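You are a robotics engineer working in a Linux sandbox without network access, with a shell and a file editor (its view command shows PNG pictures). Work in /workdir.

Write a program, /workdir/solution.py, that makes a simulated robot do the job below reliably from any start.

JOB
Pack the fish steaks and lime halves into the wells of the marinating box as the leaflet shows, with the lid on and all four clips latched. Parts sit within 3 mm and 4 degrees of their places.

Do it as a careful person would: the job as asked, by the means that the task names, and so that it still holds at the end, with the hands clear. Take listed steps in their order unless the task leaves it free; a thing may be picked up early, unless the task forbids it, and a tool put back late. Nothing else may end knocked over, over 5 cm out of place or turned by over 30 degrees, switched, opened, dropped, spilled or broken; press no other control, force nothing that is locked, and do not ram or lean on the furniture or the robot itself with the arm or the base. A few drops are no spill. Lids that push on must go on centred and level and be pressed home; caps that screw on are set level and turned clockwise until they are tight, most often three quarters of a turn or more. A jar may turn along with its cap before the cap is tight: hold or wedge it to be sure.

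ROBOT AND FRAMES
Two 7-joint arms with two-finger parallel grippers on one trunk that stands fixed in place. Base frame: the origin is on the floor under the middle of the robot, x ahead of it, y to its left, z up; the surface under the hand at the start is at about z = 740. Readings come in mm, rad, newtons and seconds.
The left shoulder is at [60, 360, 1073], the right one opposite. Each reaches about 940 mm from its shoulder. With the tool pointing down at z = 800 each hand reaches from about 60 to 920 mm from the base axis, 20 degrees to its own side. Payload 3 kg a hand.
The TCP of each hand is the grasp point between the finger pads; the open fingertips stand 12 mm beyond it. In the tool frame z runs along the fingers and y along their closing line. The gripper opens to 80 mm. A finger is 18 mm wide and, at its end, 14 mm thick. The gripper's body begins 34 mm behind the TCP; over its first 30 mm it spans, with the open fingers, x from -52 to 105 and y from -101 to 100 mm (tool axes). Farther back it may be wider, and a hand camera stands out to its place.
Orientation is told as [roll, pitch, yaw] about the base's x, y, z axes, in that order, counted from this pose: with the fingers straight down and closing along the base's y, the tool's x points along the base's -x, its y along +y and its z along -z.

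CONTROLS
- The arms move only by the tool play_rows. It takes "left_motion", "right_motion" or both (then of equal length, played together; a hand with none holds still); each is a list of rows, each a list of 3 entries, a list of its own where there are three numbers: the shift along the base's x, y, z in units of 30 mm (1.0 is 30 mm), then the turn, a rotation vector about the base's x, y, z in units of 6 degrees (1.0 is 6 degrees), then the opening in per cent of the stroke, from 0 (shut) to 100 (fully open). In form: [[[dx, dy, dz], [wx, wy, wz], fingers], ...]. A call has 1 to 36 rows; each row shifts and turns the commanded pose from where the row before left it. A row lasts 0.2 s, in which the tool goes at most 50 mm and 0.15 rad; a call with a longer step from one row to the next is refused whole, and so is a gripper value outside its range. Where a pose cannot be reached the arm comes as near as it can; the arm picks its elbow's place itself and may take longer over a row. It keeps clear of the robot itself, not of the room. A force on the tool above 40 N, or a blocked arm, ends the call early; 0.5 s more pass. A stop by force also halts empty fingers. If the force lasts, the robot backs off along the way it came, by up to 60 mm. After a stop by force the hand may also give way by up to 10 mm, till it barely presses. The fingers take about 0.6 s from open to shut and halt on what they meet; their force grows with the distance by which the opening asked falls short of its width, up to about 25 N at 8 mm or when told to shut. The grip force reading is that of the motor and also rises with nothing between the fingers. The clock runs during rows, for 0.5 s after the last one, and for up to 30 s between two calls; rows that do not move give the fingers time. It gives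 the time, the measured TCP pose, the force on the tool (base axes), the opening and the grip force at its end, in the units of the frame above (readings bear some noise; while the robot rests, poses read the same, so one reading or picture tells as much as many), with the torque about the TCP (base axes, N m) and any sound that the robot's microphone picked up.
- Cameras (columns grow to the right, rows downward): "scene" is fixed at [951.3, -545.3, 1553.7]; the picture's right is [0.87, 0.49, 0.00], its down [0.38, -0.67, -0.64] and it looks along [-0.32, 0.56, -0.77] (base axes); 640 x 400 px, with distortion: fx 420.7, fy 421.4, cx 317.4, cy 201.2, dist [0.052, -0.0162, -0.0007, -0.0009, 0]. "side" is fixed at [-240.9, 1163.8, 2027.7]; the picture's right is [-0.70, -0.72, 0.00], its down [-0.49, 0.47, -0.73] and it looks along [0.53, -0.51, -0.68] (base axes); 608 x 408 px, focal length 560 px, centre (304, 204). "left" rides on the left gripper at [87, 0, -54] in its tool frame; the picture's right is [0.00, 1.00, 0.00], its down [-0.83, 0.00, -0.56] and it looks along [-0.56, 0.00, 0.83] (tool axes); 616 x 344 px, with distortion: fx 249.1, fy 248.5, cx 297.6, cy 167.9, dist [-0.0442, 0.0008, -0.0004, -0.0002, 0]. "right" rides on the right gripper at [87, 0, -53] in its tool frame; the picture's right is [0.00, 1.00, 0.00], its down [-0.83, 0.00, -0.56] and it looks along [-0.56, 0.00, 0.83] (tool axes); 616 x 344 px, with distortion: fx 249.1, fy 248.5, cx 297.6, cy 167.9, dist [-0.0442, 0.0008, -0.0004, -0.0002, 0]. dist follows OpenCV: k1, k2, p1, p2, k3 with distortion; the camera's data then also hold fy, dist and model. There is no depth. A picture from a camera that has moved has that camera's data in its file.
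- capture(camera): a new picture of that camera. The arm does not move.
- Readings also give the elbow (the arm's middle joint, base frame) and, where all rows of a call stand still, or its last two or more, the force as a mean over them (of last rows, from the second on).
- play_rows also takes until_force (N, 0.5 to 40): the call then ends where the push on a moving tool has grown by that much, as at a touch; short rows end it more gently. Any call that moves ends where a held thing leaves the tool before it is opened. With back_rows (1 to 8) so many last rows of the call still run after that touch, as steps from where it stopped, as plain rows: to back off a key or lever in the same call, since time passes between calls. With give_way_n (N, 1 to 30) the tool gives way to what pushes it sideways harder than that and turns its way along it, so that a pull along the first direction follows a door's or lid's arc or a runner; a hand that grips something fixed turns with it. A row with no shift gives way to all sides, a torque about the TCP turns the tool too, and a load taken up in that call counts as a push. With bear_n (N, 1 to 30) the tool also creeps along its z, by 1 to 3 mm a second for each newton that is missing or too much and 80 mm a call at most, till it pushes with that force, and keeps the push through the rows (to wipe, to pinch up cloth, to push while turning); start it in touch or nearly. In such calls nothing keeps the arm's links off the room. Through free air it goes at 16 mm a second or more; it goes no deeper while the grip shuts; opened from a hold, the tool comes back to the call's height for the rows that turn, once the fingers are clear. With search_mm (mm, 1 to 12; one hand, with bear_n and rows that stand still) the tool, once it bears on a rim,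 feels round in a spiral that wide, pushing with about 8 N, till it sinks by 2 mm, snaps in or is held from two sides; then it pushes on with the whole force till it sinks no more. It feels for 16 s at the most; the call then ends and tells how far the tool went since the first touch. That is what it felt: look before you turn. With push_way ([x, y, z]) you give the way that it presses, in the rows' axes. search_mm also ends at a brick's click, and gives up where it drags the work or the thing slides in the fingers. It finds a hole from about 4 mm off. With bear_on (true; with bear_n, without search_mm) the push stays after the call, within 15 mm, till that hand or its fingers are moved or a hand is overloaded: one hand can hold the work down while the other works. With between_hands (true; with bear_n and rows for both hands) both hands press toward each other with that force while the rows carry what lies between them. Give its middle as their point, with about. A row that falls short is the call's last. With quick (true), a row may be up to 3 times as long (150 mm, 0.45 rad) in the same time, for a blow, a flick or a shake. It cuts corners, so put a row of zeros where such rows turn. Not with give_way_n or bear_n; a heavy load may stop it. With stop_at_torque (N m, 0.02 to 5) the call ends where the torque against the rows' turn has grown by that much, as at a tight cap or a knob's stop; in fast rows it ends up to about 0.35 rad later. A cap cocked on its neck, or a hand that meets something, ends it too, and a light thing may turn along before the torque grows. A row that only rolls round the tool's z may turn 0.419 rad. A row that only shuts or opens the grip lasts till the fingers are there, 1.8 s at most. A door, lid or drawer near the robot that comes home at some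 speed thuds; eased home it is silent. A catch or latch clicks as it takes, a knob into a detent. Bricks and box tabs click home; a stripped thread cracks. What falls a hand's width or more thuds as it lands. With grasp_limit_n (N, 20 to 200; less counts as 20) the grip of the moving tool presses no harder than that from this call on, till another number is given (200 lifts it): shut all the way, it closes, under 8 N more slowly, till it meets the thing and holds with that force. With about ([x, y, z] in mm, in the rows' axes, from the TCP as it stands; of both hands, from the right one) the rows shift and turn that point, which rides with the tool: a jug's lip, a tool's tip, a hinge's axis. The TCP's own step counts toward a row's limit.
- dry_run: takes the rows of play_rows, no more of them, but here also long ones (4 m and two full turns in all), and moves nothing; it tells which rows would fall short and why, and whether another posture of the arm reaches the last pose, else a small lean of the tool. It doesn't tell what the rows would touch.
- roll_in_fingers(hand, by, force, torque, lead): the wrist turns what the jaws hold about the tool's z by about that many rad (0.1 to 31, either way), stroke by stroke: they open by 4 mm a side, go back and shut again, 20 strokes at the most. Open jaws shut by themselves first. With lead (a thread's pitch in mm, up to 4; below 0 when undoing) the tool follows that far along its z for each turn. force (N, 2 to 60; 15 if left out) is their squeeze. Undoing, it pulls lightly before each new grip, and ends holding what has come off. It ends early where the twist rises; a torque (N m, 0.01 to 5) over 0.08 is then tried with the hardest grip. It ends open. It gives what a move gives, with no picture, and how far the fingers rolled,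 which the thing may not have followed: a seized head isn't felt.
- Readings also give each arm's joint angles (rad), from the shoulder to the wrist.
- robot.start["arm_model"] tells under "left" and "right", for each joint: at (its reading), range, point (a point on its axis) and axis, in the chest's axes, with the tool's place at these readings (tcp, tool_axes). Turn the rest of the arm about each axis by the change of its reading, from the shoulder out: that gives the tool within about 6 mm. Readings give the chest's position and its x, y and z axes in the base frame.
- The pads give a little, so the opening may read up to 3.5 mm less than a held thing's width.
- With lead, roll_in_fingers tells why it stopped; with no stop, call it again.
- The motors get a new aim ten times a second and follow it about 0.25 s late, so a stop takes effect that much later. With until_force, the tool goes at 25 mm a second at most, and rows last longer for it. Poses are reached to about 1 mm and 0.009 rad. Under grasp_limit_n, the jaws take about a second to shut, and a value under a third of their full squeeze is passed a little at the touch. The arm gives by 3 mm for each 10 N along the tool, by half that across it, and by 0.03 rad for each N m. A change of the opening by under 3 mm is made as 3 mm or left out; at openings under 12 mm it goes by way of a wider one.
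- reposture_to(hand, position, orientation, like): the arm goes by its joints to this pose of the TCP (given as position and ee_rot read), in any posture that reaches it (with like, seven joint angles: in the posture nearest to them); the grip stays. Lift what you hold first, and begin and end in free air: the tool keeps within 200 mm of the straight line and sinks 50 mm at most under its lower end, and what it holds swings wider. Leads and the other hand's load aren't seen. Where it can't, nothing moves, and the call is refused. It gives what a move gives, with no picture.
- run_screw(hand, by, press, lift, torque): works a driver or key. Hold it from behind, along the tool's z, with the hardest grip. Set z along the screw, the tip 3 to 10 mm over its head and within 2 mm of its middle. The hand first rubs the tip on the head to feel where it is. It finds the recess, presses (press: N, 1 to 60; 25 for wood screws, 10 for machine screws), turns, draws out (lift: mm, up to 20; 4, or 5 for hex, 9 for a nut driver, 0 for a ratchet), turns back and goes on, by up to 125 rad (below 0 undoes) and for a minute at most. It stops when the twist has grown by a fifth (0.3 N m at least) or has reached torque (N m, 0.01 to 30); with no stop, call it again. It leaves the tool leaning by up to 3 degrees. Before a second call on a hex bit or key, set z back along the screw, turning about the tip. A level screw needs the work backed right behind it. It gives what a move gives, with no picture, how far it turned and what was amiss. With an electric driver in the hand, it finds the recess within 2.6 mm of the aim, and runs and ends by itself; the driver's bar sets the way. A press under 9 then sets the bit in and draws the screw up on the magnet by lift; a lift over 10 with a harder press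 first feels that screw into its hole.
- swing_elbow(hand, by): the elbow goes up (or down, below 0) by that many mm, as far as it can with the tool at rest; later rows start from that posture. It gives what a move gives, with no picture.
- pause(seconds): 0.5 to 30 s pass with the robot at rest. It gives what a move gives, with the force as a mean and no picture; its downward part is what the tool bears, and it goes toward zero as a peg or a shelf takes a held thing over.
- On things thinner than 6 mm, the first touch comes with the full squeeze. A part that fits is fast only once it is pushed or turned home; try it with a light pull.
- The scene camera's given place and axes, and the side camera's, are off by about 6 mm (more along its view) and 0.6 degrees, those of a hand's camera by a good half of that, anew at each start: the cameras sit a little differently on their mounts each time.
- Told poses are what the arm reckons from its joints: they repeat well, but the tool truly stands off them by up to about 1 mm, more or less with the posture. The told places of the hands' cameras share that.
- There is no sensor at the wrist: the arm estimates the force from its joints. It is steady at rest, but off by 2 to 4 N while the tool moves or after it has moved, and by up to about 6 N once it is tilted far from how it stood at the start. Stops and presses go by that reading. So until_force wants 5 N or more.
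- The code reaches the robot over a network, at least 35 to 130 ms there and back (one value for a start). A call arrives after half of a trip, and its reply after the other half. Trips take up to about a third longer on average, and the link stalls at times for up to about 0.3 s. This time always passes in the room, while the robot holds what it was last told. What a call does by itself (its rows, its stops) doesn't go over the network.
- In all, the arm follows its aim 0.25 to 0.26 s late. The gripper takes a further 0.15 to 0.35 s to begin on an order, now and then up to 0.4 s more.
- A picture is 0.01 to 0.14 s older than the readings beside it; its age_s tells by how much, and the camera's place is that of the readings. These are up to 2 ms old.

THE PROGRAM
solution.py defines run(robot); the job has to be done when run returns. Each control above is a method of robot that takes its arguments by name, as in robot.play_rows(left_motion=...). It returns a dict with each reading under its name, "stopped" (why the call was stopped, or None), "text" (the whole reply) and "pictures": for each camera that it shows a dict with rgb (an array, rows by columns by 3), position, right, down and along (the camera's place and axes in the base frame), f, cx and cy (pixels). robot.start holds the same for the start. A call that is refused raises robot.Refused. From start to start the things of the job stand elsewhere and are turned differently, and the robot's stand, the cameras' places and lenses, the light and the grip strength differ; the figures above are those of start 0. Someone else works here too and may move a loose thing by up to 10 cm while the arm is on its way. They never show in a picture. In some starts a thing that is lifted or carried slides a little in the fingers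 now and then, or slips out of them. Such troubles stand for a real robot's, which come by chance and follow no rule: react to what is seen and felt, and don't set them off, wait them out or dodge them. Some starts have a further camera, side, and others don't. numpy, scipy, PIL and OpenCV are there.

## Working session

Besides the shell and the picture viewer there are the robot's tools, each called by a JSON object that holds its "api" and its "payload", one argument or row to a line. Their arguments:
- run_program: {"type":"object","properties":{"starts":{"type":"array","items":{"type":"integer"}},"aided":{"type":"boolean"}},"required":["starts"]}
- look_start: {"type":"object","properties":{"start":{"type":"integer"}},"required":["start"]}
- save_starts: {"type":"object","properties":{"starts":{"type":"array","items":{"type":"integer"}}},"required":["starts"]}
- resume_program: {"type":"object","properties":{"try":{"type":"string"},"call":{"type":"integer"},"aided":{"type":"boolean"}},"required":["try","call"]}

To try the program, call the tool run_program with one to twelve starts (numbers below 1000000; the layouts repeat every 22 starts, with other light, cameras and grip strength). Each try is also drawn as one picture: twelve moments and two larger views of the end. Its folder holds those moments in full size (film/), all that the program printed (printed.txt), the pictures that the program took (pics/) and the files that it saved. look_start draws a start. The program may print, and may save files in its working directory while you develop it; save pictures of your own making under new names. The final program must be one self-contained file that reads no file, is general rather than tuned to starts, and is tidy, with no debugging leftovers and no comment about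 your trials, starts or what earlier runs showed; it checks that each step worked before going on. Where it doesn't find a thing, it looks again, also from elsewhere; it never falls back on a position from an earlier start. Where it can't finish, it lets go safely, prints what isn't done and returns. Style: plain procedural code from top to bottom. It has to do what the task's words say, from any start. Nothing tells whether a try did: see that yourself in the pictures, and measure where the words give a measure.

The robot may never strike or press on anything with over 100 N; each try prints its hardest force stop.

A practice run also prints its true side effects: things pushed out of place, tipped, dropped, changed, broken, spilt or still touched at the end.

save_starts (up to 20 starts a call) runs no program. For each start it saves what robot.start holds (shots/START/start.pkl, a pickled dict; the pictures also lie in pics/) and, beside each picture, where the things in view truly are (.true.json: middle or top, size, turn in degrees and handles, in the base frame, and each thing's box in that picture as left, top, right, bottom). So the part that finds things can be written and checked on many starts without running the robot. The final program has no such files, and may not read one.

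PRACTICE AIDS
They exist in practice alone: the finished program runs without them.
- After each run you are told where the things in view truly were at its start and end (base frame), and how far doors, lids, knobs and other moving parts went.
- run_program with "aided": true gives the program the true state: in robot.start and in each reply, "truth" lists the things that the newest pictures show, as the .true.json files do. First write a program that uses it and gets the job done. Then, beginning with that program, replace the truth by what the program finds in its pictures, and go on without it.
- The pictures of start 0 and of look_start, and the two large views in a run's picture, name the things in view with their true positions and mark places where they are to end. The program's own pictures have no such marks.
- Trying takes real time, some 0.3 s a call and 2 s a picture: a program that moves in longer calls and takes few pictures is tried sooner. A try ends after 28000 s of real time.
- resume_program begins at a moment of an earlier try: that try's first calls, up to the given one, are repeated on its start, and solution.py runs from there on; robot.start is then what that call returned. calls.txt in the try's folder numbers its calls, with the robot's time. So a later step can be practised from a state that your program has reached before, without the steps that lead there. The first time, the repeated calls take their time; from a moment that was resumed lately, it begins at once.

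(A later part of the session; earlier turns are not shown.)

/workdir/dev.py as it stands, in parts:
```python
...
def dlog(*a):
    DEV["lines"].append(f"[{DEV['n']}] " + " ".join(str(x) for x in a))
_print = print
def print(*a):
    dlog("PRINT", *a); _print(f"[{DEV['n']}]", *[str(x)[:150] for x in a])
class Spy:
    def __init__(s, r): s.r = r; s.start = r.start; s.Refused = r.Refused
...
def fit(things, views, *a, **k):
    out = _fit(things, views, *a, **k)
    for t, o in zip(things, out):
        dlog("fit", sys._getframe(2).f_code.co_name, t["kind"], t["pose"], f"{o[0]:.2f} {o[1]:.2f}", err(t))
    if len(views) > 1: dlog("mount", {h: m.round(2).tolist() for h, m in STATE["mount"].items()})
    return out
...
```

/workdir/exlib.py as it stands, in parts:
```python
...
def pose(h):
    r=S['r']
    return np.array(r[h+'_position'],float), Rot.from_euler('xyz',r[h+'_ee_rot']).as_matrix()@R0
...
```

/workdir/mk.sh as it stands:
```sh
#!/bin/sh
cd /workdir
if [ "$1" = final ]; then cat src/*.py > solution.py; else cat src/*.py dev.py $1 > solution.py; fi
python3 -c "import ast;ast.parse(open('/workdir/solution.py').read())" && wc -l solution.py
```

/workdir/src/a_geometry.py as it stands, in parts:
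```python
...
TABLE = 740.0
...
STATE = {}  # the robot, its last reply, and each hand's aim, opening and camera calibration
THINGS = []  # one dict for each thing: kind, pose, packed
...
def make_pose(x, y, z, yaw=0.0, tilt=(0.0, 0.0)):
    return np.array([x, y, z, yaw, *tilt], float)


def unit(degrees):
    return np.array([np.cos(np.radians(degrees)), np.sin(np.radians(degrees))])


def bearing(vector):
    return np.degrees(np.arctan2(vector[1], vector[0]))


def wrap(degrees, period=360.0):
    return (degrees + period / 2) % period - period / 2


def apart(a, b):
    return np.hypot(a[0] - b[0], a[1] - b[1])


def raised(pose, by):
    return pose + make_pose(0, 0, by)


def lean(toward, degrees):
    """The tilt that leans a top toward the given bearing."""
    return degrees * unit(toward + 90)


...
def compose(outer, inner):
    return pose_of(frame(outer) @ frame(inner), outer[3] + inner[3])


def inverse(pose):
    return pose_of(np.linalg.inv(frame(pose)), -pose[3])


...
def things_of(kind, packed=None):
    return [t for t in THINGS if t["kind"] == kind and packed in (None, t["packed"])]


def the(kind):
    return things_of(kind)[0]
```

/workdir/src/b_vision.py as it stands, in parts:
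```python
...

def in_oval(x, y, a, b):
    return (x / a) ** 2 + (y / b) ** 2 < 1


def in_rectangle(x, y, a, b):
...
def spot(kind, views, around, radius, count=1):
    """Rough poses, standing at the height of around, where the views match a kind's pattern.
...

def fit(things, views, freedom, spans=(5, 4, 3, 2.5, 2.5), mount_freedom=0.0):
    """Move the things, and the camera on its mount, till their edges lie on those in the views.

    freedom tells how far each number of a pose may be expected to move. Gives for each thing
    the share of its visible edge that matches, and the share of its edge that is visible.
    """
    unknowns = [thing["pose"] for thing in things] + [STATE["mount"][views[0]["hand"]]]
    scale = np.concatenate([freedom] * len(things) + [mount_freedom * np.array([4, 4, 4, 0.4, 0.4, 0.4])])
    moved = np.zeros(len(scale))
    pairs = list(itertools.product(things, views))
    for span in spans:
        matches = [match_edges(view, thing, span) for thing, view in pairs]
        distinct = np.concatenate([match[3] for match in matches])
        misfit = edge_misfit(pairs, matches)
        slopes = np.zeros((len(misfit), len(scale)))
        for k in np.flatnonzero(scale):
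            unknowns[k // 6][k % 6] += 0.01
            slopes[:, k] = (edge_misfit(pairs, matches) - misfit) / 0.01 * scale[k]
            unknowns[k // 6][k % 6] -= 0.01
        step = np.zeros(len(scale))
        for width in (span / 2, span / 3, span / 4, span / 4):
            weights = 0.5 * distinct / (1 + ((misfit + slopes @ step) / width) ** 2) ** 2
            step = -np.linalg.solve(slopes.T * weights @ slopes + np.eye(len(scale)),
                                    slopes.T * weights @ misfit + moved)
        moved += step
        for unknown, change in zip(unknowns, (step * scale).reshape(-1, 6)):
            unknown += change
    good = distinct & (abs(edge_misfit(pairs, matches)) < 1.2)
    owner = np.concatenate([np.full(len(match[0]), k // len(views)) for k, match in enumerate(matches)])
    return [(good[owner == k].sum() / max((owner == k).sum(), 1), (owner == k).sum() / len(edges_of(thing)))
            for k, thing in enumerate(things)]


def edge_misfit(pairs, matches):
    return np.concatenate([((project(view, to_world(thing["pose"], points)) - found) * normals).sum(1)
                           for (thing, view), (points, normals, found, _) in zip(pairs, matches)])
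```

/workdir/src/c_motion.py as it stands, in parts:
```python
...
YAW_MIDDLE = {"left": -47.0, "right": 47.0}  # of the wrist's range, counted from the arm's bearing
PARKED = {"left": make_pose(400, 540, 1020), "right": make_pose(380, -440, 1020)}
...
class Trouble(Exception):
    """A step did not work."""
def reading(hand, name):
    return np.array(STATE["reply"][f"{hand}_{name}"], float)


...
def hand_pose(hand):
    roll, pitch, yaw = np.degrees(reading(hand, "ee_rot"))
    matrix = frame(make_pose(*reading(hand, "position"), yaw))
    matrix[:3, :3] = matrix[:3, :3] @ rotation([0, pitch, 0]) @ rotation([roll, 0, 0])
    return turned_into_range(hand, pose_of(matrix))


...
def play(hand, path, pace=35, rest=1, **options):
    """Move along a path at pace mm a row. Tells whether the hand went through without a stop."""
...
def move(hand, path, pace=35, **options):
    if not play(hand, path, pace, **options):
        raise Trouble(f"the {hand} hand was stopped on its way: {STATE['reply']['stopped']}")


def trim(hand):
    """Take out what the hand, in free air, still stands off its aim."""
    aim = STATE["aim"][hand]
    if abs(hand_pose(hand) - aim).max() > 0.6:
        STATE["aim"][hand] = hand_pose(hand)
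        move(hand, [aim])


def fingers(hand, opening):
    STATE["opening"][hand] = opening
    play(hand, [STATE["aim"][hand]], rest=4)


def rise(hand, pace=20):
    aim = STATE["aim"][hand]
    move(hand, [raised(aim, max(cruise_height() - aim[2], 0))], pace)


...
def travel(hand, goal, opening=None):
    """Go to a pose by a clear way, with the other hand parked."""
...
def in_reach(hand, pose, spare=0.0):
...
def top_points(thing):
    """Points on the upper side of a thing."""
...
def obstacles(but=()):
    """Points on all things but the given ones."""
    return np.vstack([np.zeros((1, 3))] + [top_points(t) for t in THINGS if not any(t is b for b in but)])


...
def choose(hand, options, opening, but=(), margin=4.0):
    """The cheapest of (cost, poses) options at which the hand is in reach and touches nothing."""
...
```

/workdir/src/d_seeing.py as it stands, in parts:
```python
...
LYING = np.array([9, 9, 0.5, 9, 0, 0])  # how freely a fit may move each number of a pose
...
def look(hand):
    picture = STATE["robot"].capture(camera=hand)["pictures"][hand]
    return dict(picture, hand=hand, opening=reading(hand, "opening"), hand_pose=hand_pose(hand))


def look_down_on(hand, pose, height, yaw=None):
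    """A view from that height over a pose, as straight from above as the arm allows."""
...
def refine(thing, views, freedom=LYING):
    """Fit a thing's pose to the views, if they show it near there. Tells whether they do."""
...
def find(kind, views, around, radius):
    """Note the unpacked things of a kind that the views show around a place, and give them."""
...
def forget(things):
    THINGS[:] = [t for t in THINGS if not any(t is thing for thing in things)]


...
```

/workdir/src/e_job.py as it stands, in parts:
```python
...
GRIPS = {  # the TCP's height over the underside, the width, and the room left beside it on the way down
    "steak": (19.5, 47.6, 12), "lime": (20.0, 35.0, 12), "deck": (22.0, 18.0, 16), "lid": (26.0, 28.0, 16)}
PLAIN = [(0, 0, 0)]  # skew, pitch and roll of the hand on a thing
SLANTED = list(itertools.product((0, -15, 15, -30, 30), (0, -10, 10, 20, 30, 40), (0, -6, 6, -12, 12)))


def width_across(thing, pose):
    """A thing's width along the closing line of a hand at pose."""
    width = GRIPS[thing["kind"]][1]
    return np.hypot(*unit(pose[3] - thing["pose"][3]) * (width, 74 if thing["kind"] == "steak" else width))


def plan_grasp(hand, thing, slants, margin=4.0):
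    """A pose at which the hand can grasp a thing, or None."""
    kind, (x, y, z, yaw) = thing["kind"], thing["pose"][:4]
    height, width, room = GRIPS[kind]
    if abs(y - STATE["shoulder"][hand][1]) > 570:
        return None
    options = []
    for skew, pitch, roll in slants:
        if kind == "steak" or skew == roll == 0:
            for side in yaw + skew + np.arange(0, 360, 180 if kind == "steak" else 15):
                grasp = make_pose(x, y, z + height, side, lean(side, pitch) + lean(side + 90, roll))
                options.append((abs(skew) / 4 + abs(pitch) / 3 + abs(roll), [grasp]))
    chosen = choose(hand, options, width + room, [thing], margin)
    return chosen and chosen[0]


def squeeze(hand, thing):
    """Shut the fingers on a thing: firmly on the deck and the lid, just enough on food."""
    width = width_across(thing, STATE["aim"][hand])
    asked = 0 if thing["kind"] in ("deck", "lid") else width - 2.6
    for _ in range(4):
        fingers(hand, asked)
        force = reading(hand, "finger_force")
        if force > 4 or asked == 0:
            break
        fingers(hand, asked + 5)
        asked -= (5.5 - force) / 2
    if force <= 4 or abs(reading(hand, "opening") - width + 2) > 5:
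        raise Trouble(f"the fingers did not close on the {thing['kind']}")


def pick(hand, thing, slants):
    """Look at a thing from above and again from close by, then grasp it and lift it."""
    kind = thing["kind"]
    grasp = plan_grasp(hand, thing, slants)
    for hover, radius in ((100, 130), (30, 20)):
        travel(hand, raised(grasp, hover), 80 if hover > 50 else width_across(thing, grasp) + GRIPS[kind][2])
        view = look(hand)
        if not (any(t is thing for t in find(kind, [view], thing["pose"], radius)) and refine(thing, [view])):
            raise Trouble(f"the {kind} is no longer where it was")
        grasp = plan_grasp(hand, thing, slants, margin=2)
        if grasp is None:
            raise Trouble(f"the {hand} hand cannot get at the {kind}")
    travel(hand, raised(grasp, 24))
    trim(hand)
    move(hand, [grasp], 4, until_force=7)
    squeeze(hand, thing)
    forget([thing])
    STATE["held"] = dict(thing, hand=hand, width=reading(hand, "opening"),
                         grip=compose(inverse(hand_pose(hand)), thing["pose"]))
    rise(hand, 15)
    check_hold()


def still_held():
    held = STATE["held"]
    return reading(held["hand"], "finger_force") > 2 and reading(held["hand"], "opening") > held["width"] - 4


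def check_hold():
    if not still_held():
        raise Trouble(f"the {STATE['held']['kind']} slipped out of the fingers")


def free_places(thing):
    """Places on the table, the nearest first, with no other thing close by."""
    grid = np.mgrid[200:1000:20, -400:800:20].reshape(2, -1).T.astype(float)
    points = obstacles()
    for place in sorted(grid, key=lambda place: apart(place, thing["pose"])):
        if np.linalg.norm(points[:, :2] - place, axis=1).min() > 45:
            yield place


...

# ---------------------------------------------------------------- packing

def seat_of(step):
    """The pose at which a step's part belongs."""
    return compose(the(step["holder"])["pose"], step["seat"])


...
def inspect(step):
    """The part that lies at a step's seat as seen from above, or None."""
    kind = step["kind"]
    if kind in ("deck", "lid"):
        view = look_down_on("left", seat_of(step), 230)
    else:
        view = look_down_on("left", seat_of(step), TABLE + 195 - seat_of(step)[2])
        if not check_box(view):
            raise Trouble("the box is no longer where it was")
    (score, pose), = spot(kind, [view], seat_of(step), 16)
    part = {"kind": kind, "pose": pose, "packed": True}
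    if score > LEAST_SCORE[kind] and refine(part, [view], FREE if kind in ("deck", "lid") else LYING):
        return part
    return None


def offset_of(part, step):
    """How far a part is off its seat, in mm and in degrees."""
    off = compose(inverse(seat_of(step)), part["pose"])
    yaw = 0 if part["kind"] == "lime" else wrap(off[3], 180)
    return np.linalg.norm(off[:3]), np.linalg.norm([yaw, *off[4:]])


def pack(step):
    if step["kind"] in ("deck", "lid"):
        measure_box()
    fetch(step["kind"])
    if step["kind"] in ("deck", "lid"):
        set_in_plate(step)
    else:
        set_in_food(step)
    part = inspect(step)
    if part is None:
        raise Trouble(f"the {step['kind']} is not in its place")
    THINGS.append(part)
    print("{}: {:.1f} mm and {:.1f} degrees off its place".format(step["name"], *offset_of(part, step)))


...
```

```bash
cd /workdir && python3 - <<'EOF'
s=open('src/b_vision.py').read()
s=s.replace('''def fit(things, views, freedom, spans=(5, 4, 3, 2.5, 2.5), mount_freedom=0.0):''','''def fit(things, views, freedom, spans=(5, 4, 3, 2.5, 2.5), mount_freedom=0.0):''')
s=s.replace('''    for span in spans:
        matches''','''    slack = SHAPE_SLACK.get(things[0]["kind"], 0)
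    for span in np.add(spans, slack):
        matches''')
s=s.replace('''        for width in (span / 2, span / 3, span / 4, span / 4):''','''        for width in slack + span / np.array([2, 3, 4, 4]):''')
s=s.replace('''(abs(edge_misfit(pairs, matches)) < 1.2)''','''(abs(edge_misfit(pairs, matches)) < 1.2 + slack / 3)''')
s=s.replace('''}


def in_oval''','''}
SHAPE_SLACK = {"steak": 3.0, "lime": 1.0}  # pixels by which natural things stray from their outlines


def in_oval''')
open('src/b_vision.py','w').write(s)

s=open('src/e_job.py').read()
a=s.index('def pick('); b=s.index('def still_held')
s=s[:a]+'''def confirm(hand, thing):
    """Look down on a loose thing and fit its pose. Gives the view, or None if the thing is gone."""
    view = look_down_on(hand, thing["pose"], 260 if thing["kind"] in PLATES else 195)
    if any(t is thing for t in find(thing["kind"], [view], thing["pose"], 130)) and refine(thing, [view]):
        return view
    forget([thing])
    return None


def pick(hand, thing, slants):
    """Grasp a thing and lift it. Gives False, with nothing touched, where it has been moved."""
    kind = thing["kind"]
    above = confirm(hand, thing)
    grasp = above and plan_grasp(hand, thing, slants)
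    if grasp is None:
        return False
    travel(hand, raised(grasp, 26), width_across(thing, grasp) + GRIPS[kind][2])
    close, seen = look(hand), dict(thing)
    if not refine(seen, [close]) or abs(seen["pose"] - thing["pose"]).max() > 6:
        return False
    hold = compose(inverse(thing["pose"]), grasp)
    refine(thing, [above, close], LEVEL)
    grasp = compose(thing["pose"], hold)
    travel(hand, raised(grasp, 22))
    trim(hand)
    move(hand, [grasp], 4, until_force=7)
    squeeze(hand, thing)
    forget([thing])
    STATE["held"] = dict(thing, hand=hand, width=reading(hand, "opening"),
                         grip=compose(inverse(hand_pose(hand)), thing["pose"]))
    look(hand)
    rise(hand, 15)
    check_hold()
    return True


'''+s[b:]
a=s.index('def free_places('); b=s.index('# ---------------------------------------------------------------- packing')
s=s[:a]+'''def gap_around(thing, points):
    return np.linalg.norm(points[:, None, :2] - top_points(thing)[:, :2], axis=2).min()


def better_places(thing):
    """The thing at free places on the table where the left hand can grasp it plainly, the nearest first."""
    grid = np.mgrid[200:1000:20, -200:800:20].reshape(2, -1).T
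    points = obstacles([thing])
    for place in sorted(grid, key=lambda place: apart(place, thing["pose"])):
        if in_reach("left", make_pose(*place, TABLE + 20, YAW_MIDDLE["left"]), 20):
            for turn in (0, 30, -30, 60, -60, 90):
                there = dict(thing, pose=make_pose(*place, thing["pose"][2], thing["pose"][3] + turn))
                corners = cv2.convexHull(top_points(there)[:, :2].astype(np.float32))[:, 0]
                if (all(cv2.pointPolygonTest(STATE["table"], corner, False) > 0 for corner in corners)
                        and gap_around(there, points) > 20
                        and plan_grasp("left", there, PLAIN, 12, [thing]) is not None):
                    yield there


def put_aside():
    """Put the held thing down at a better place."""
    held = STATE["held"]
    hand, kind = held["hand"], held["kind"]
    opening = held["width"] + GRIPS[kind][2]
    below = compose(STATE["aim"][hand], held["grip"])
    for thing in better_places({"kind": kind, "pose": make_pose(*below[:2], TABLE + 2, below[3]), "packed": False}):
        chosen = choose(hand, [(0, [compose(thing["pose"], inverse(held["grip"]))])], opening, margin=8)
        if chosen:
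            travel(hand, raised(chosen[0], 25))
            check_hold()
            play(hand, chosen, 4, until_force=7)
            THINGS.append(thing)
            return release(hand, opening)
    raise Trouble(f"there is no free place for the {kind}")


def release(hand, opening):
    fingers(hand, opening)
    STATE["held"] = None
    rise(hand)


def slide(hand, path, opening, pace):
    """Rest the fingertips on a thing's top at the start of a path, and take it along that path."""
    travel(hand, raised(path[0], 60), opening)
    move(hand, [raised(path[0], 12)], 10)
    trim(hand)
    if play(hand, [raised(path[0], -6)], 0.8, until_force=5):
        raise Trouble("the fingertips felt nothing to slide")
    depth = hand_pose(hand)[2] - path[0][2] - 1.5
    play(hand, [raised(pose, depth) for pose in path], pace, rest=2)
    rise(hand, 10)


def slide_nearer(thing):
    """Slide a thing that no hand can grasp toward a better place."""
    hand = min(PARKED, key=lambda hand: apart(STATE["shoulder"][hand], thing["pose"]))
    if not confirm(hand, thing):
        return
    toward, points = bearing(STATE["shoulder"][hand] - thing["pose"][:3]), obstacles([thing])
    inset, top = (66, 9) if thing["kind"] in PLATES else (5, 18)
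    for there in better_places(thing):
        way = [dict(thing, pose=pose) for pose in np.linspace(thing["pose"], there["pose"], 8)]
        options = [(slant, [make_pose(*t["pose"][:2] + inset * unit(toward), t["pose"][2] + top + 13 + slant / 10,
                                      toward + turn, lean(toward, slant)) for t in way])
                   for slant in range(0, 41, 10) for turn in (180, 90, -90, 0)]
        path = all(gap_around(t, points) > 10 for t in way[1:]) and choose(hand, options, 0, [thing])
        if path:
            thing["pose"] = there["pose"]
            return slide(hand, path, 0, 6)
    raise Trouble(f"the {thing['kind']} lies out of reach")


def fetch(kind):
    """Get a thing of this kind into the left hand, by way of a better place where need be."""
    for _ in range(8):
        things = sorted(things_of(kind, packed=False), key=lambda t: apart(t["pose"], STATE["shoulder"]["left"]))
        if not things:
            break
        ways = [(hand, thing, slants) for hand, slants in WAYS_TO_GRASP for thing in things]
        way = next((way for way in ways if plan_grasp(*way) is not None), None)
        if way is None:
            slide_nearer(things[0])
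        elif pick(*way):
            if way[::2] == WAYS_TO_GRASP[0]:
                return
            put_aside()
    raise Trouble(f"no {kind} could be picked up")


'''+s[b:]
s=s.replace('''(0, -6, 6, -12, 12)))
''','''(0, -6, 6, -12, 12)))
WAYS_TO_GRASP = [("left", PLAIN), ("right", PLAIN), ("right", SLANTED), ("left", SLANTED)]
''')
s=s.replace('''PLAIN = [(0''','''PLATES = ("deck", "lid")
PLAIN = [(0''')
s=s.replace('''def plan_grasp(hand, thing, slants, margin=4.0):''','''def plan_grasp(hand, thing, slants, margin=4.0, but=()):''')
s=s.replace('''width + room, [thing], margin)''','''width + room, [thing, *but], margin)''')
s=s.replace('''        if kind == "steak" or skew == roll == 0:''','''        if kind == "steak" or (skew == roll == 0 and (kind == "lime" or pitch == 0)):''')
s=s.replace(''' in ("deck", "lid")''',''' in PLATES''').replace('PLATES = PLATES','PLATES = ("deck", "lid")')
a=s.index('    (score, pose), = spot(kind, [view], seat_of(step), 16)'); b=s.index('def offset_of')
s=s[:a]+'''    (score, _), = spot(kind, [view], seat_of(step), 8)
    part = {"kind": kind, "pose": seat_of(step), "packed": True}
    if score > 0.4 and refine(part, [view], FREE if kind in PLATES else LYING):
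        return part
    return None


'''+s[b:]
s=s.replace('''    part = inspect(step)
    if part is None:
        raise Trouble(f"the {step['kind']} is not in its place")
    THINGS.append(part)
    print("{}: {:.1f} mm and {:.1f} degrees off its place".format(step["name"], *offset_of(part, step)))
''','''    for nudges in range(4):
        part = inspect(step)
        if part is None:
            raise Trouble(f"the {step['kind']} is not in its place")
        distance, angle = offset_of(part, step)
        if step["kind"] in PLATES or (distance < 1.6 and angle < 2.2) or nudges == 3:
            break
        nudge(part, seat_of(step))
    THINGS.append(part)
    print(f"{step['name']}: {distance:.1f} mm and {angle:.1f} degrees off its place")
''')
s=s.replace('''def pack(step):''','''def nudge(part, seat):
    """Slide a steak or a lime half to the middle of its well."""
    top, opening = (18, 24) if part["kind"] == "steak" else (20, 0)
    yaw = seat[3] + wrap(part["pose"][3] - seat[3], 180)
    turns = (90, -90) if part["kind"] == "steak" else (0, 180)
    options = [(0, [make_pose(*place[:2], seat[2] + top + 13, side + turn)
                    for place, side in ((part["pose"], yaw), (seat, seat[3]))]) for turn in turns]
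    path = choose("left", options, opening, [the("box")] + [t for t in THINGS if t["packed"]])
    if path:
        slide("left", path, opening, 0.6)


def pack(step):''')
open('src/e_job.py','w').write(s)
s=open('src/d_seeing.py').read()
s=s.replace('''FREE = ''','''LEVEL = np.array([9, 9, 3, 9, 0, 0])
FREE = ''')
open('src/d_seeing.py','w').write(s)
s=open('dev.py').read()
s=s.replace('''    dlog("PRINT", *a); _print(f"[{DEV['n']}]", *[str(x)[:150] for x in a])''','''    dlog("PRINT", *a)
    if "off its place" not in a[0] and ": latched" not in a[0]: _print(f"[{DEV['n']}]", *[str(x)[:150] for x in a])''')
s=s.replace('if len(views) > 1: dlog("mount"','if len(views) > 2: dlog("mount"')
open('dev.py','w').write(s)
EOF
./mk.sh
```

```text
1259 solution.py
```

{"api": "run_program", "payload": {
  "starts": [0,1,2],
  "aided": true
}}

```text
start 0: the program ran to its end; ended at 1338 s after 644 calls; force stops 0; side effects: none; picture: runs/011_start0/film.png
truly, at the start (base frame, mm): steel marinating box middle [741.0, 189.0, 773.0], turned -118.0 degrees; white upper deck middle [608.0, 525.0, 755.0], turned -104.0 degrees; clear box lid middle [931.0, 546.0, 756.0], turned 180.0 degrees; turmeric rubbed fish steak middle [551.0, -108.0, 751.0], turned -30.0 degrees; turmeric rubbed fish steak middle [604.0, -221.0, 751.0], turned -84.0 degrees; turmeric rubbed fish steak middle [663.0, -97.0, 751.0], turned -82.0 degrees; turmeric rubbed fish steak middle [690.0, -285.0, 750.0], turned -174.0 degrees; turmeric rubbed fish steak middle [742.0, -83.0, 751.0], turned -71.0 degrees; turmeric rubbed fish steak middle [681.0, -203.0, 751.0], turned -71.0 degrees; turmeric rubbed fish steak middle [839.0, -38.0, 751.0], turned 168.0 degrees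; turmeric rubbed fish steak middle [872.0, -201.0, 751.0], turned 161.0 degrees; lime half middle [521.0, 128.0, 754.0], turned -92.0 degrees; lime half middle [519.0, 60.0, 754.0], turned -92.0 degrees; front box clip middle [633.0, 245.0, 781.0], turned to 70.0 degrees (shut 0.0, open 70.0); small steel dish middle [520.0, 94.0, 744.0], turned -92.0 degrees; right box clip middle [669.0, 50.0, 781.0], turned to 70.0 degrees (shut 0.0, open 70.0)
truly, at the end (base frame, mm): steel marinating box middle [740.0, 188.0, 773.0], turned -117.0 degrees; white upper deck middle [740.0, 187.0, 787.0], turned -117.0 degrees; clear box lid middle [740.0, 188.0, 816.0], turned -117.0 degrees; turmeric rubbed fish steak middle [735.0, 271.0, 755.0], turned -114.0 degrees; turmeric rubbed fish steak middle [668.0, 141.0, 755.0], turned -116.0 degrees; turmeric rubbed fish steak middle [812.0, 235.0, 755.0], turned 67.0 degrees; turmeric rubbed fish steak middle [811.0, 231.0, 785.0], turned -117.0 degrees; turmeric rubbed fish steak middle [742.0, 101.0, 755.0], turned -114.0 degrees; turmeric rubbed fish steak middle [735.0, 273.0, 785.0], turned 64.0 degrees; turmeric rubbed fish steak middle [668.0, 143.0, 785.0], turned 67.0 degrees; turmeric rubbed fish steak middle [744.0, 104.0, 785.0], turned 63.0 degrees; lime half middle [692.0, 211.0, 786.0], turned -89.0 degrees; lime half middle [788.0, 161.0, 786.0], turned 75.0 degrees
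truly, parts that move: front box clip turns from 0 (shut) to 70 (open) degrees: 70 at the start, 0.1 to 70 on the way, 0.1 at the end; right box clip turns from 0 (shut) to 70 (open) degrees: 70 at the start, 0 to 70 on the way, 0 at the end; left box clip turns from 0 (shut) to 70 (open) degrees: 70 at the start, 0 to 70 on the way, 0 at the end; back box clip turns from 0 (shut) to 70 (open) degrees: 70 at the start, 70 to 70 on the way, 70 at the end
[303] upper steak 1: the left hand was stopped on its way: stopped in row 8 (left hand): the held thing left the tool; the commanded pose is now the measure
[330] upper steak 1: the right hand was stopped on its way: stopped in row 7 (right hand): the held thing left the tool; the commanded pose is now the measu
[433] upper steak 3: the right hand was stopped on its way: stopped in row 7 (right hand): the force on the tool changed by as much as was asked; the comman
[581] clip angle 0
[596] clip angle 20
[613] clip angle 40
[630] clip 4: the box is not to be seen
[636] clip 4: the box is not to be seen
[642] clip 4: the box is not to be seen
[644] Not done: clip 4

start 1: the program ran to its end; ended at 1378 s after 658 calls; force stops 0; side effects: none; picture: runs/011_start1/film.png
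truly, at the start (base frame, mm): steel marinating box middle [742.0, 275.0, 773.0], turned 47.0 degrees; white upper deck middle [585.0, 622.0, 755.0], turned -93.0 degrees; clear box lid middle [832.0, 701.0, 756.0], turned -113.0 degrees; turmeric rubbed fish steak middle [517.0, 17.0, 751.0], turned 1.0 degrees; turmeric rubbed fish steak middle [499.0, -89.0, 751.0], turned -127.0 degrees; turmeric rubbed fish steak middle [622.0, 45.0, 751.0], turned -90.0 degrees; turmeric rubbed fish steak middle [629.0, -85.0, 751.0], turned -96.0 degrees; turmeric rubbed fish steak middle [704.0, 30.0, 751.0], turned -79.0 degrees; turmeric rubbed fish steak middle [709.0, -82.0, 751.0], turned -92.0 degrees; turmeric rubbed fish steak middle [832.0, 40.0, 751.0], turned -10.0 degrees; turmeric rubbed fish steak middle [818.0, -96.0, 751.0], turned 111.0 degrees; lime half middle [523.0, 250.0, 754.0], turned -97.0 degrees; lime half middle [514.0, 183.0, 754.0], turned -97.0 degrees; small steel dish middle [519.0, 217.0, 744.0], turned -97.0 degrees; back box clip middle [653.0, 359.0, 781.0], turned to 70.0 degrees (shut 0.0, open 70.0); left box clip middle [634.0, 162.0, 781.0], turned to 70.0 degrees (shut 0.0, open 70.0)
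truly, at the end (base frame, mm): steel marinating box middle [740.0, 275.0, 773.0], turned 47.0 degrees; white upper deck middle [739.0, 274.0, 787.0], turned -134.0 degrees; clear box lid middle [740.0, 275.0, 816.0], turned -133.0 degrees; turmeric rubbed fish steak middle [759.0, 357.0, 755.0], turned -134.0 degrees; turmeric rubbed fish steak middle [820.0, 298.0, 755.0], turned 46.0 degrees; turmeric rubbed fish steak middle [659.0, 250.0, 755.0], turned -134.0 degrees; turmeric rubbed fish steak middle [720.0, 192.0, 755.0], turned -134.0 degrees; turmeric rubbed fish steak middle [820.0, 298.0, 785.0], turned 48.0 degrees; turmeric rubbed fish steak middle [758.0, 356.0, 785.0], turned 46.0 degrees; turmeric rubbed fish steak middle [657.0, 251.0, 785.0], turned -133.0 degrees; turmeric rubbed fish steak middle [720.0, 192.0, 785.0], turned 46.0 degrees; lime half middle [700.0, 312.0, 786.0], turned -6.0 degrees; lime half middle [778.0, 238.0, 786.0], turned -111.0 degrees; back box clip middle [652.0, 358.0, 781.0], turned to 70.0 degrees (shut 0.0, open 70.0); small steel dish middle [519.0, 217.0, 744.0], turned -97.0 degrees
truly, parts that move: back box clip turns from 0 (shut) to 70 (open) degrees: 70 at the start, 70 to 70 on the way, 70 at the end; left box clip turns from 0 (shut) to 70 (open) degrees: 70 at the start, 70 to 70 on the way, 70 at the end; right box clip turns from 0 (shut) to 70 (open) degrees: 70 at the start, 0 to 70 on the way, -0 at the end; front box clip turns from 0 (shut) to 70 (open) degrees: 70 at the start, 70 to 70 on the way, 70 at the end
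[82] lower steak 2: the left hand was stopped on its way: stopped in row 8 (left hand): the held thing left the tool; the commanded pose is now the measure
[362] upper steak 2: the right hand was stopped on its way: stopped in row 11 (right hand): the held thing left the tool; the commanded pose is now the meas
[579] clip angle 20
[590] clip 1: the clip did not click
[612] clip angle 20
[623] clip 1: the clip did not click
[645] clip angle 0
[656] clip 1: the clip did not click
[658] Not done: clip 1, clip 2, clip 3, clip 4

start 2: the program ran to its end; ended at 1314 s after 637 calls; force stops 0; side effects: none; picture: runs/011_start2/film.png
truly, at the start (base frame, mm): steel marinating box middle [494.0, 289.0, 773.0], turned 27.0 degrees; white upper deck middle [351.0, 603.0, 755.0], turned -112.0 degrees; clear box lid middle [654.0, 608.0, 756.0], turned 1.0 degrees; turmeric rubbed fish steak middle [249.0, -4.0, 751.0], turned 93.0 degrees; turmeric rubbed fish steak middle [281.0, -181.0, 751.0], turned 89.0 degrees; turmeric rubbed fish steak middle [368.0, -99.0, 751.0], turned 107.0 degrees; turmeric rubbed fish steak middle [517.0, -248.0, 749.0], turned -73.0 degrees; turmeric rubbed fish steak middle [618.0, -56.0, 749.0], turned 52.0 degrees; turmeric rubbed fish steak middle [603.0, 88.0, 749.0], turned 23.0 degrees; turmeric rubbed fish steak middle [734.0, -103.0, 749.0], turned -71.0 degrees; turmeric rubbed fish steak middle [395.0, 91.0, 749.0], turned 166.0 degrees; lime half middle [259.0, 179.0, 754.0], turned -90.0 degrees; lime half middle [259.0, 111.0, 754.0], turned -90.0 degrees; right box clip middle [634.0, 360.0, 781.0], turned to 70.0 degrees (shut 0.0, open 70.0); leaflet middle [812.0, 241.0, 873.0], turned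 -90.0 degrees; front box clip middle [549.0, 180.0, 781.0], turned to 70.0 degrees (shut 0.0, open 70.0)
truly, at the end (base frame, mm): steel marinating box middle [491.0, 288.0, 773.0], turned 27.0 degrees; white upper deck middle [490.0, 288.0, 787.0], turned -153.0 degrees; clear box lid middle [491.0, 289.0, 816.0], turned 27.0 degrees; turmeric rubbed fish steak middle [538.0, 360.0, 755.0], turned -155.0 degrees; turmeric rubbed fish steak middle [406.0, 294.0, 755.0], turned 26.0 degrees; turmeric rubbed fish steak middle [575.0, 284.0, 755.0], turned -154.0 degrees; turmeric rubbed fish steak middle [534.0, 361.0, 785.0], turned 27.0 degrees; turmeric rubbed fish steak middle [446.0, 218.0, 755.0], turned 27.0 degrees; turmeric rubbed fish steak middle [444.0, 217.0, 785.0], turned -153.0 degrees; turmeric rubbed fish steak middle [574.0, 286.0, 785.0], turned 30.0 degrees; turmeric rubbed fish steak middle [406.0, 293.0, 785.0], turned 28.0 degrees; lime half middle [464.0, 337.0, 786.0], turned 178.0 degrees; lime half middle [514.0, 241.0, 786.0], turned -92.0 degrees; back box clip middle [436.0, 397.0, 781.0], turned to 70.0 degrees (shut 0.0, open 70.0); right box clip middle [611.0, 349.0, 798.0], turned to 0.0 degrees (shut 0.0, open 70.0); left box clip middle [351.0, 217.0, 781.0], turned to 70.0 degrees (shut 0.0, open 70.0)
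truly, parts that move: right box clip turns from 0 (shut) to 70 (open) degrees: 70 at the start, -0 to 70 on the way, 0 at the end; front box clip turns from 0 (shut) to 70 (open) degrees: 70 at the start, 70 to 70 on the way, 70 at the end; back box clip turns from 0 (shut) to 70 (open) degrees: 70 at the start, 70 to 70 on the way, 70 at the end; left box clip turns from 0 (shut) to 70 (open) degrees: 70 at the start, 70 to 70 on the way, 70 at the end
[116] lower steak 3: the left hand was stopped on its way: None
[240] lime 1: no lime could be picked up
[562] clip angle 30
[573] clip 1: the clip did not click
[593] clip angle 10
[604] clip 1: the clip did not click
[624] clip angle 0
[635] clip 1: the clip did not click
[637] Not done: clip 1, clip 2, clip 3, clip 4
```

```bash
cd /workdir; for s in 0 1 2; do echo == $s; grep RESULT runs/011_start$s/log.txt | sed 's/RESULT//; s/  */ /g' | cut -c1-120; done
```

```text
== 0
[55] lower steak 1 est [-0.7 -1.3 1.2 3. 0. 0. ] true [-2. -1.9 0. ] 4.0 tilt 0.0
[63] lower steak 1 est [-0.7 -0.9 1. 2.1 0. 0. ] true [-2.5 -1. 0. ] 3.0 tilt 0.0
[83] lower steak 2 est [-2.3 -0.4 1.4 -7.3 0. 0. ] true [-0.3 0.1 0. ] 0.0 tilt 0.0
[91] lower steak 2 est [ 0.1 -0.9 0.7 0.3 0. 0. ] true [1.4 1. 0. ] 5.0 tilt 0.0
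[127] lower steak 3 est [-4.9 -0. 0.8 0.9 0. 0. ] true [-5.9 -1.1 0. ] 5.0 tilt 0.0
[135] lower steak 3 est [-1.2 0.3 1.2 2.9 0. 0. ] true [-3.2 0.3 0. ] 4.0 tilt 0.0
[143] lower steak 3 est [-0.1 0.6 1. 0.6 0. 0. ] true [-1.9 -0.1 0. ] 2.0 tilt 0.0
[178] lower steak 4 est [-8. 1.7 1.6 9.1 0. 0. ] true [-8.7 0.7 3. ] 10.0 tilt 4.0
[186] lower steak 4 est [-5.1 2.5 1.2 7.5 0. 0. ] true [-6.1 2.1 0. ] 7.0 tilt 0.0
[194] lower steak 4 est [-3.6 1.5 1.5 4.8 0. 0. ] true [-4.7 1.7 0. ] 5.0 tilt 0.0
[201] lower steak 4 est [-2.8 1.4 1.5 3.1 0. 0. ] true [-3.3 1.3 0. ] 4.0 tilt 0.0
[224] deck est [-0.3 -0.1 -1. -0.1 -0.2 0. ] true [-1.4 0.4 0. ] 0.0 tilt 0.0
[242] lime 1 est [-2.3 0.2 -0.2 0. -0. 0. ] true [-0.4 -3.1 0. ] 29.0 tilt 0.0
[250] lime 1 est [-0.7 0.6 -0.2 0. 0. 0. ] true [-0.5 -0.9 0. ] 29.0 tilt 0.0
[268] lime 2 est [ 2.9 -0.4 -0.1 0. 0. 0. ] true [1.3 3.6 0. ] 13.0 tilt 1.0
[276] lime 2 est [-0.9 1.3 -0.1 0. -0. 0. ] true [-0.8 -0.9 0. ] 13.0 tilt 0.0
[366] upper steak 1 est [-0.8 -0.9 1.1 -1.7 -0. -0. ] true [ 0.6 -0.4 0. ] 0.0 tilt 0.0
[374] upper steak 1 est [-0. -0.2 1.3 -1.8 -0. 0. ] true [1.1 0.9 0. ] 1.0 tilt 0.0
[409] upper steak 2 est [-0.1 0.7 1.8 4.8 -0. 0. ] true [0.1 1.4 0. ] 0.0 tilt 0.0
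[417] upper steak 2 est [ 0.9 1.3 1.1 -5.9 -0. -0. ] true [0.5 0.6 0. ] -4.0 tilt 0.0
[425] upper steak 2 est [-0.9 0.3 1.2 1.3 -0. -0. ] true [-0.3 0.1 0. ] 1.0 tilt 0.0
[488] upper steak 3 est [-1.3 0.3 1.3 -5.8 -0. -0. ] true [-0.5 -0.6 0. ] 0.0 tilt 0.0
[495] upper steak 3 est [-0.2 0.4 1.9 0.1 -0. 0. ] true [ 0.3 -0.1 0. ] 4.0 tilt 0.0
[502] upper steak 3 est [-0.2 -0.1 1.6 0.1 0. -0. ] true [ 0.8 -1. 0. ] 5.0 tilt 0.0
[509] upper steak 3 est [-0.4 0.2 1.8 -0.1 0. 0. ] true [ 0.3 -0.1 0. ] 4.0 tilt 0.0
[546] upper steak 4 est [-0.7 -0.2 1.2 1. -0. -0. ] true [0.7 0. 0. ] 1.0 tilt 0.0
[577] lid est [ 0.8 0.2 2. 0.2 -0.2 0.2] true [-0.5 0.9 0. ] 1.0 tilt 0.0
== 1
[55] lower steak 1 est [ 1.1 -0.2 1.4 0. 0. 0. ] true [ 0.7 -0.3 0. ] 0.0 tilt 0.0
[63] lower steak 1 est [ 1.5 -0.7 1. 1. 0. 0. ] true [ 1.3 -1. 0. ] 0.0 tilt 0.0
[71] lower steak 1 est [ 0.4 -0.5 1.2 0.3 0. 0. ] true [ 0.7 -0.3 0. ] -1.0 tilt 0.0
[117] lower steak 2 est [0.8 0.7 1.3 1.5 0. 0. ] true [0.5 0.8 0. ] -1.0 tilt 0.0
[124] lower steak 2 est [0.1 1.5 1.4 0.5 0. 0. ] true [-0.2 1.5 0. ] -1.0 tilt 0.0
[132] lower steak 2 est [-1.2 1.6 1.8 -0.6 0. 0. ] true [-1.6 1.6 0. ] -1.0 tilt 0.0
[140] lower steak 2 est [-0. 0.1 1.2 1.4 0. 0. ] true [-0.9 0.9 0. ] -1.0 tilt 0.0
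[158] lower steak 3 est [ 0.8 -1.8 1.5 1. 0. 0. ] true [ 0.9 -0.9 0. ] -1.0 tilt 0.0
[165] lower steak 3 est [-0.5 -0.9 1.4 0.2 0. 0. ] true [-0.5 0.6 0. ] -2.0 tilt 0.0
[173] lower steak 3 est [-0.4 -0.7 1.4 0. 0. 0. ] true [-0.5 0.6 0. ] -2.0 tilt 0.0
[180] lower steak 3 est [-0.3 -0.7 1.4 0.5 0. 0. ] true [-0.5 0.6 0. ] -2.0 tilt 0.0
[201] lower steak 4 est [ 0.3 -0.3 1.8 0.7 0. 0. ] true [0.1 1. 0. ] 0.0 tilt 0.0
[208] lower steak 4 est [ 0.4 -0.6 1.5 1.7 0. 0. ] true [0.1 1. 0. ] 0.0 tilt 0.0
[216] lower steak 4 est [-0.4 0.5 1.7 0.5 0. 0. ] true [-0.6 1.7 0. ] -1.0 tilt 0.0
[223] lower steak 4 est [-0.1 0.6 1.4 -0.4 0. 0. ] true [-0.6 1.7 0. ] -1.0 tilt 0.0
[246] deck est [-0.3 0.1 -1. -0.3 -0.4 -0.1] true [-0.7 0.7 0. ] -1.0 tilt 0.0
[266] lime 1 est [ 2. 0.1 -0.2 0. 0. 0. ] true [0.3 2.3 0. ] -52.0 tilt 0.0
[274] lime 1 est [ 0.1 0.2 -0.2 0. 0. 0. ] true [1. 0.1 0. ] -52.0 tilt 0.0
[293] lime 2 est [ 2.3 -0.3 -0.2 0. -0. -0. ] true [0.5 2.7 0. ] 22.0 tilt 0.0
[300] lime 2 est [ 1.5 -1.1 -0.2 0. -0. 0. ] true [1.2 1.9 0. ] 22.0 tilt 0.0
[308] lime 2 est [ 1.1 -0.8 -0.2 0. -0. -0. ] true [1.2 1.9 0. ] 23.0 tilt 0.0
[327] upper steak 1 est [-0.3 0.3 2.7 -1.1 0. 0. ] true [0.6 0.3 0. ] -1.0 tilt 0.0
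[334] upper steak 1 est [-0.2 0.2 2.6 -0.5 -0. -0. ] true [-0.1 1. 0. ] 0.0 tilt 0.0
[342] upper steak 1 est [-0.4 0.1 2.3 -0.7 0. -0. ] true [-0.1 1. 0. ] 0.0 tilt 0.0
[350] upper steak 1 est [-0.1 0.1 2.5 0.8 -0. -0. ] true [-0.8 1.7 0. ] 0.0 tilt 0.0
[401] upper steak 2 est [ 0.9 0.5 1.6 -1.1 0. 0. ] true [1.3 2.1 0. ] 0.0 tilt 0.0
[409] upper steak 2 est [ 0.5 0.1 2. -0.2 0. 0. ] true [1.3 2.1 0. ] 2.0 tilt 0.0
[416] upper steak 2 est [-0.1 -0.5 1.7 -1. 0. -0. ] true [0.5 1.4 0. ] 1.0 tilt 0.0
[424] upper steak 2 est [-0.2 -0. 1.9 0.1 0. -0. ] true [-0.2 2.1 0. ] 2.0 tilt 0.0
[465] upper steak 3 est [ 1. -0.3 1.7 -1.9 0. 0. ] true [ 0.2 -0.7 0. ] 1.0 tilt 0.0
[472] upper steak 3 est [ 0.1 -0.9 2.2 -0.3 -0. -0. ] true [-0.5 -1.4 0. ] 1.0 tilt 0.0
[479] upper steak 3 est [-0.2 0.1 2.5 0.6 0. -0. ] true [-1.2 0.7 0. ] 2.0 tilt 0.0
[487] upper steak 3 est [-0.2 0.5 2.3 0.7 -0. -0. ] true [-0.5 1.4 0. ] 1.0 tilt 0.0
[522] upper steak 4 est [-5.8 -1.5 1.9 -6.9 0. 0. ] true [-5.6 -0.9 0. ] -7.0 tilt 0.0
[530] upper steak 4 est [-1.6 -1.7 2.1 -0.9 -0. -0. ] true [-1.3 -1. 0. ] -2.0 tilt 0.0
[537] upper steak 4 est [-1.1 -0.1 2.6 -0.6 0. 0. ] true [-1.3 0.4 0. ] -1.0 tilt 0.0
[544] upper steak 4 est [-0.3 -0.5 2.4 0.8 0. -0. ] true [-0.6 -0.3 0. ] 0.0 tilt 0.0
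[575] lid est [-0.3 -0.1 1.1 -0.2 -0. 0.2] true [0. 1.4 0. ] -1.0 tilt 0.0
== 2
[56] lower steak 1 est [ 2.7 0.4 0.8 -1.2 0. 0. ] true [2.9 0.3 0. ] -2.0 tilt 0.0
[64] lower steak 1 est [1.2 0.5 1.3 1.9 0. 0. ] true [ 1.6 -0.2 0. ] -1.0 tilt 0.0
[72] lower steak 1 est [ 1. 0.2 1.8 -0.4 0. 0. ] true [ 1.6 -0.2 0. ] -2.0 tilt 0.0
[79] lower steak 1 est [0.9 0.3 1.4 0.9 0. 0. ] true [ 1.6 -0.2 0. ] -2.0 tilt 0.0
[99] lower steak 2 est [0.6 0.1 1.6 1.3 0. 0. ] true [ 0.5 -0. 0. ] 0.0 tilt 0.0
[107] lower steak 2 est [ 0.5 -0. 1.6 0.6 0. 0. ] true [ 0.5 -0. 0. ] 0.0 tilt 0.0
[115] lower steak 2 est [-0.5 -0.1 1.4 0.8 0. 0. ] true [-0.9 -0.5 0. ] -1.0 tilt 0.0
[152] lower steak 3 est [0.2 0.1 1.9 1.4 0. 0. ] true [-0. 0.9 0. ] 0.0 tilt 0.0
[159] lower steak 3 est [0.1 0.3 2. 1. 0. 0. ] true [-0. 0.9 0. ] 0.0 tilt 0.0
[167] lower steak 3 est [ 0. 0.5 2.1 -0.1 0. 0. ] true [-0. 0.9 0. ] -1.0 tilt 0.0
[174] lower steak 3 est [0.2 0.1 1.8 1.5 0. 0. ] true [-0. 0.9 0. ] -1.0 tilt 0.0
[194] lower steak 4 est [1.4 0.8 1.9 0.2 0. 0. ] true [1.1 1.1 0. ] 0.0 tilt 0.0
[201] lower steak 4 est [ 1.5 -0.2 0.7 0.6 0. 0. ] true [1.1 1.1 0. ] 0.0 tilt 0.0
[209] lower steak 4 est [ 1.4 -0.3 1.1 1.5 0. 0. ] true [0.7 0.2 0. ] 0.0 tilt 0.0
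[216] lower steak 4 est [ 1.4 -0. 1.3 0.5 0. 0. ] true [0.7 0.2 0. ] -1.0 tilt 0.0
[240] deck est [-0.6 0.5 -0.7 0.4 -0.4 -0.2] true [-0.9 0.5 0. ] 0.0 tilt 0.0
[275] lime 1 est [ 2. -0.1 0. 0. -0. 0. ] true [-0.5 1.4 0. ] -29.0 tilt 0.0
[282] lime 1 est [-0.3 0.1 0. 0. -0. -0. ] true [-0.5 -0.9 0. ] -29.0 tilt 0.0
[302] lime 2 est [ 3.3 -0.4 -0.2 0. 0. 0. ] true [0.5 3.1 0. ] 60.0 tilt 0.0
[309] lime 2 est [ 0.7 0.6 -0.2 0. 0. -0. ] true [-0.4 1.3 0. ] 60.0 tilt 0.0
[345] upper steak 1 est [-1. 0.2 2.4 -1. 0. -0. ] true [-0.2 0.7 0. ] -1.0 tilt 0.0
[352] upper steak 1 est [ 1. -0.1 2.1 -0.5 0. -0. ] true [0.7 0.3 0. ] 0.0 tilt 0.0
[360] upper steak 1 est [-0.3 -1. 1. -1. 0. -0. ] true [-1.1 1.2 0. ] 0.0 tilt 0.0
[396] upper steak 2 est [-0.5 0.2 1.6 -1.6 0. 0. ] true [0. 1.3 0. ] 1.0 tilt 0.0
[403] upper steak 2 est [ 0.4 0.7 2. 0.1 0. -0. ] true [1.4 1.7 0. ] 2.0 tilt 0.0
[410] upper steak 2 est [-0.2 0.4 2.1 -0.9 0. 0. ] true [0.5 2.2 0. ] 1.0 tilt 0.0
[418] upper steak 2 est [-0. 0.2 1.9 -0.2 -0. -0. ] true [0.5 2.2 0. ] 2.0 tilt 0.0
[456] upper steak 3 est [ 0.3 -0.2 2.6 -2.4 0. 0. ] true [ 0.4 -0.4 0. ] 0.0 tilt 0.0
[464] upper steak 3 est [ 0.2 -0.3 2.5 0.9 0. 0. ] true [0.9 0.5 0. ] 2.0 tilt 0.0
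[471] upper steak 3 est [ 0. -0.4 2.4 0.9 -0. 0. ] true [ 0.4 -0.4 0. ] 1.0 tilt 0.0
[479] upper steak 3 est [-0. -0.4 2.1 -2.5 0. -0. ] true [-0. -1.3 0. ] 1.0 tilt 0.0
[514] upper steak 4 est [0. 0.5 2.2 1.3 0. 0. ] true [-0.2 0.6 0. ] 0.0 tilt 0.0
[522] upper steak 4 est [ 0.1 -0. 2.7 0.8 0. -0. ] true [-0.2 0.6 0. ] 0.0 tilt 0.0
[530] upper steak 4 est [-0. 0.1 2.4 -0.9 0. -0. ] true [-0.2 0.6 0. ] -1.0 tilt 0.0
[537] upper steak 4 est [ 0.1 -0.1 2.4 0.3 -0. 0. ] true [-0.2 0.6 0. ] 0.0 tilt 0.0
[560] lid est [ 0.1 -0.4 1.4 -0.3 0.2 -0. ] true [0. 0. 0.] 0.0 tilt 0.0
```

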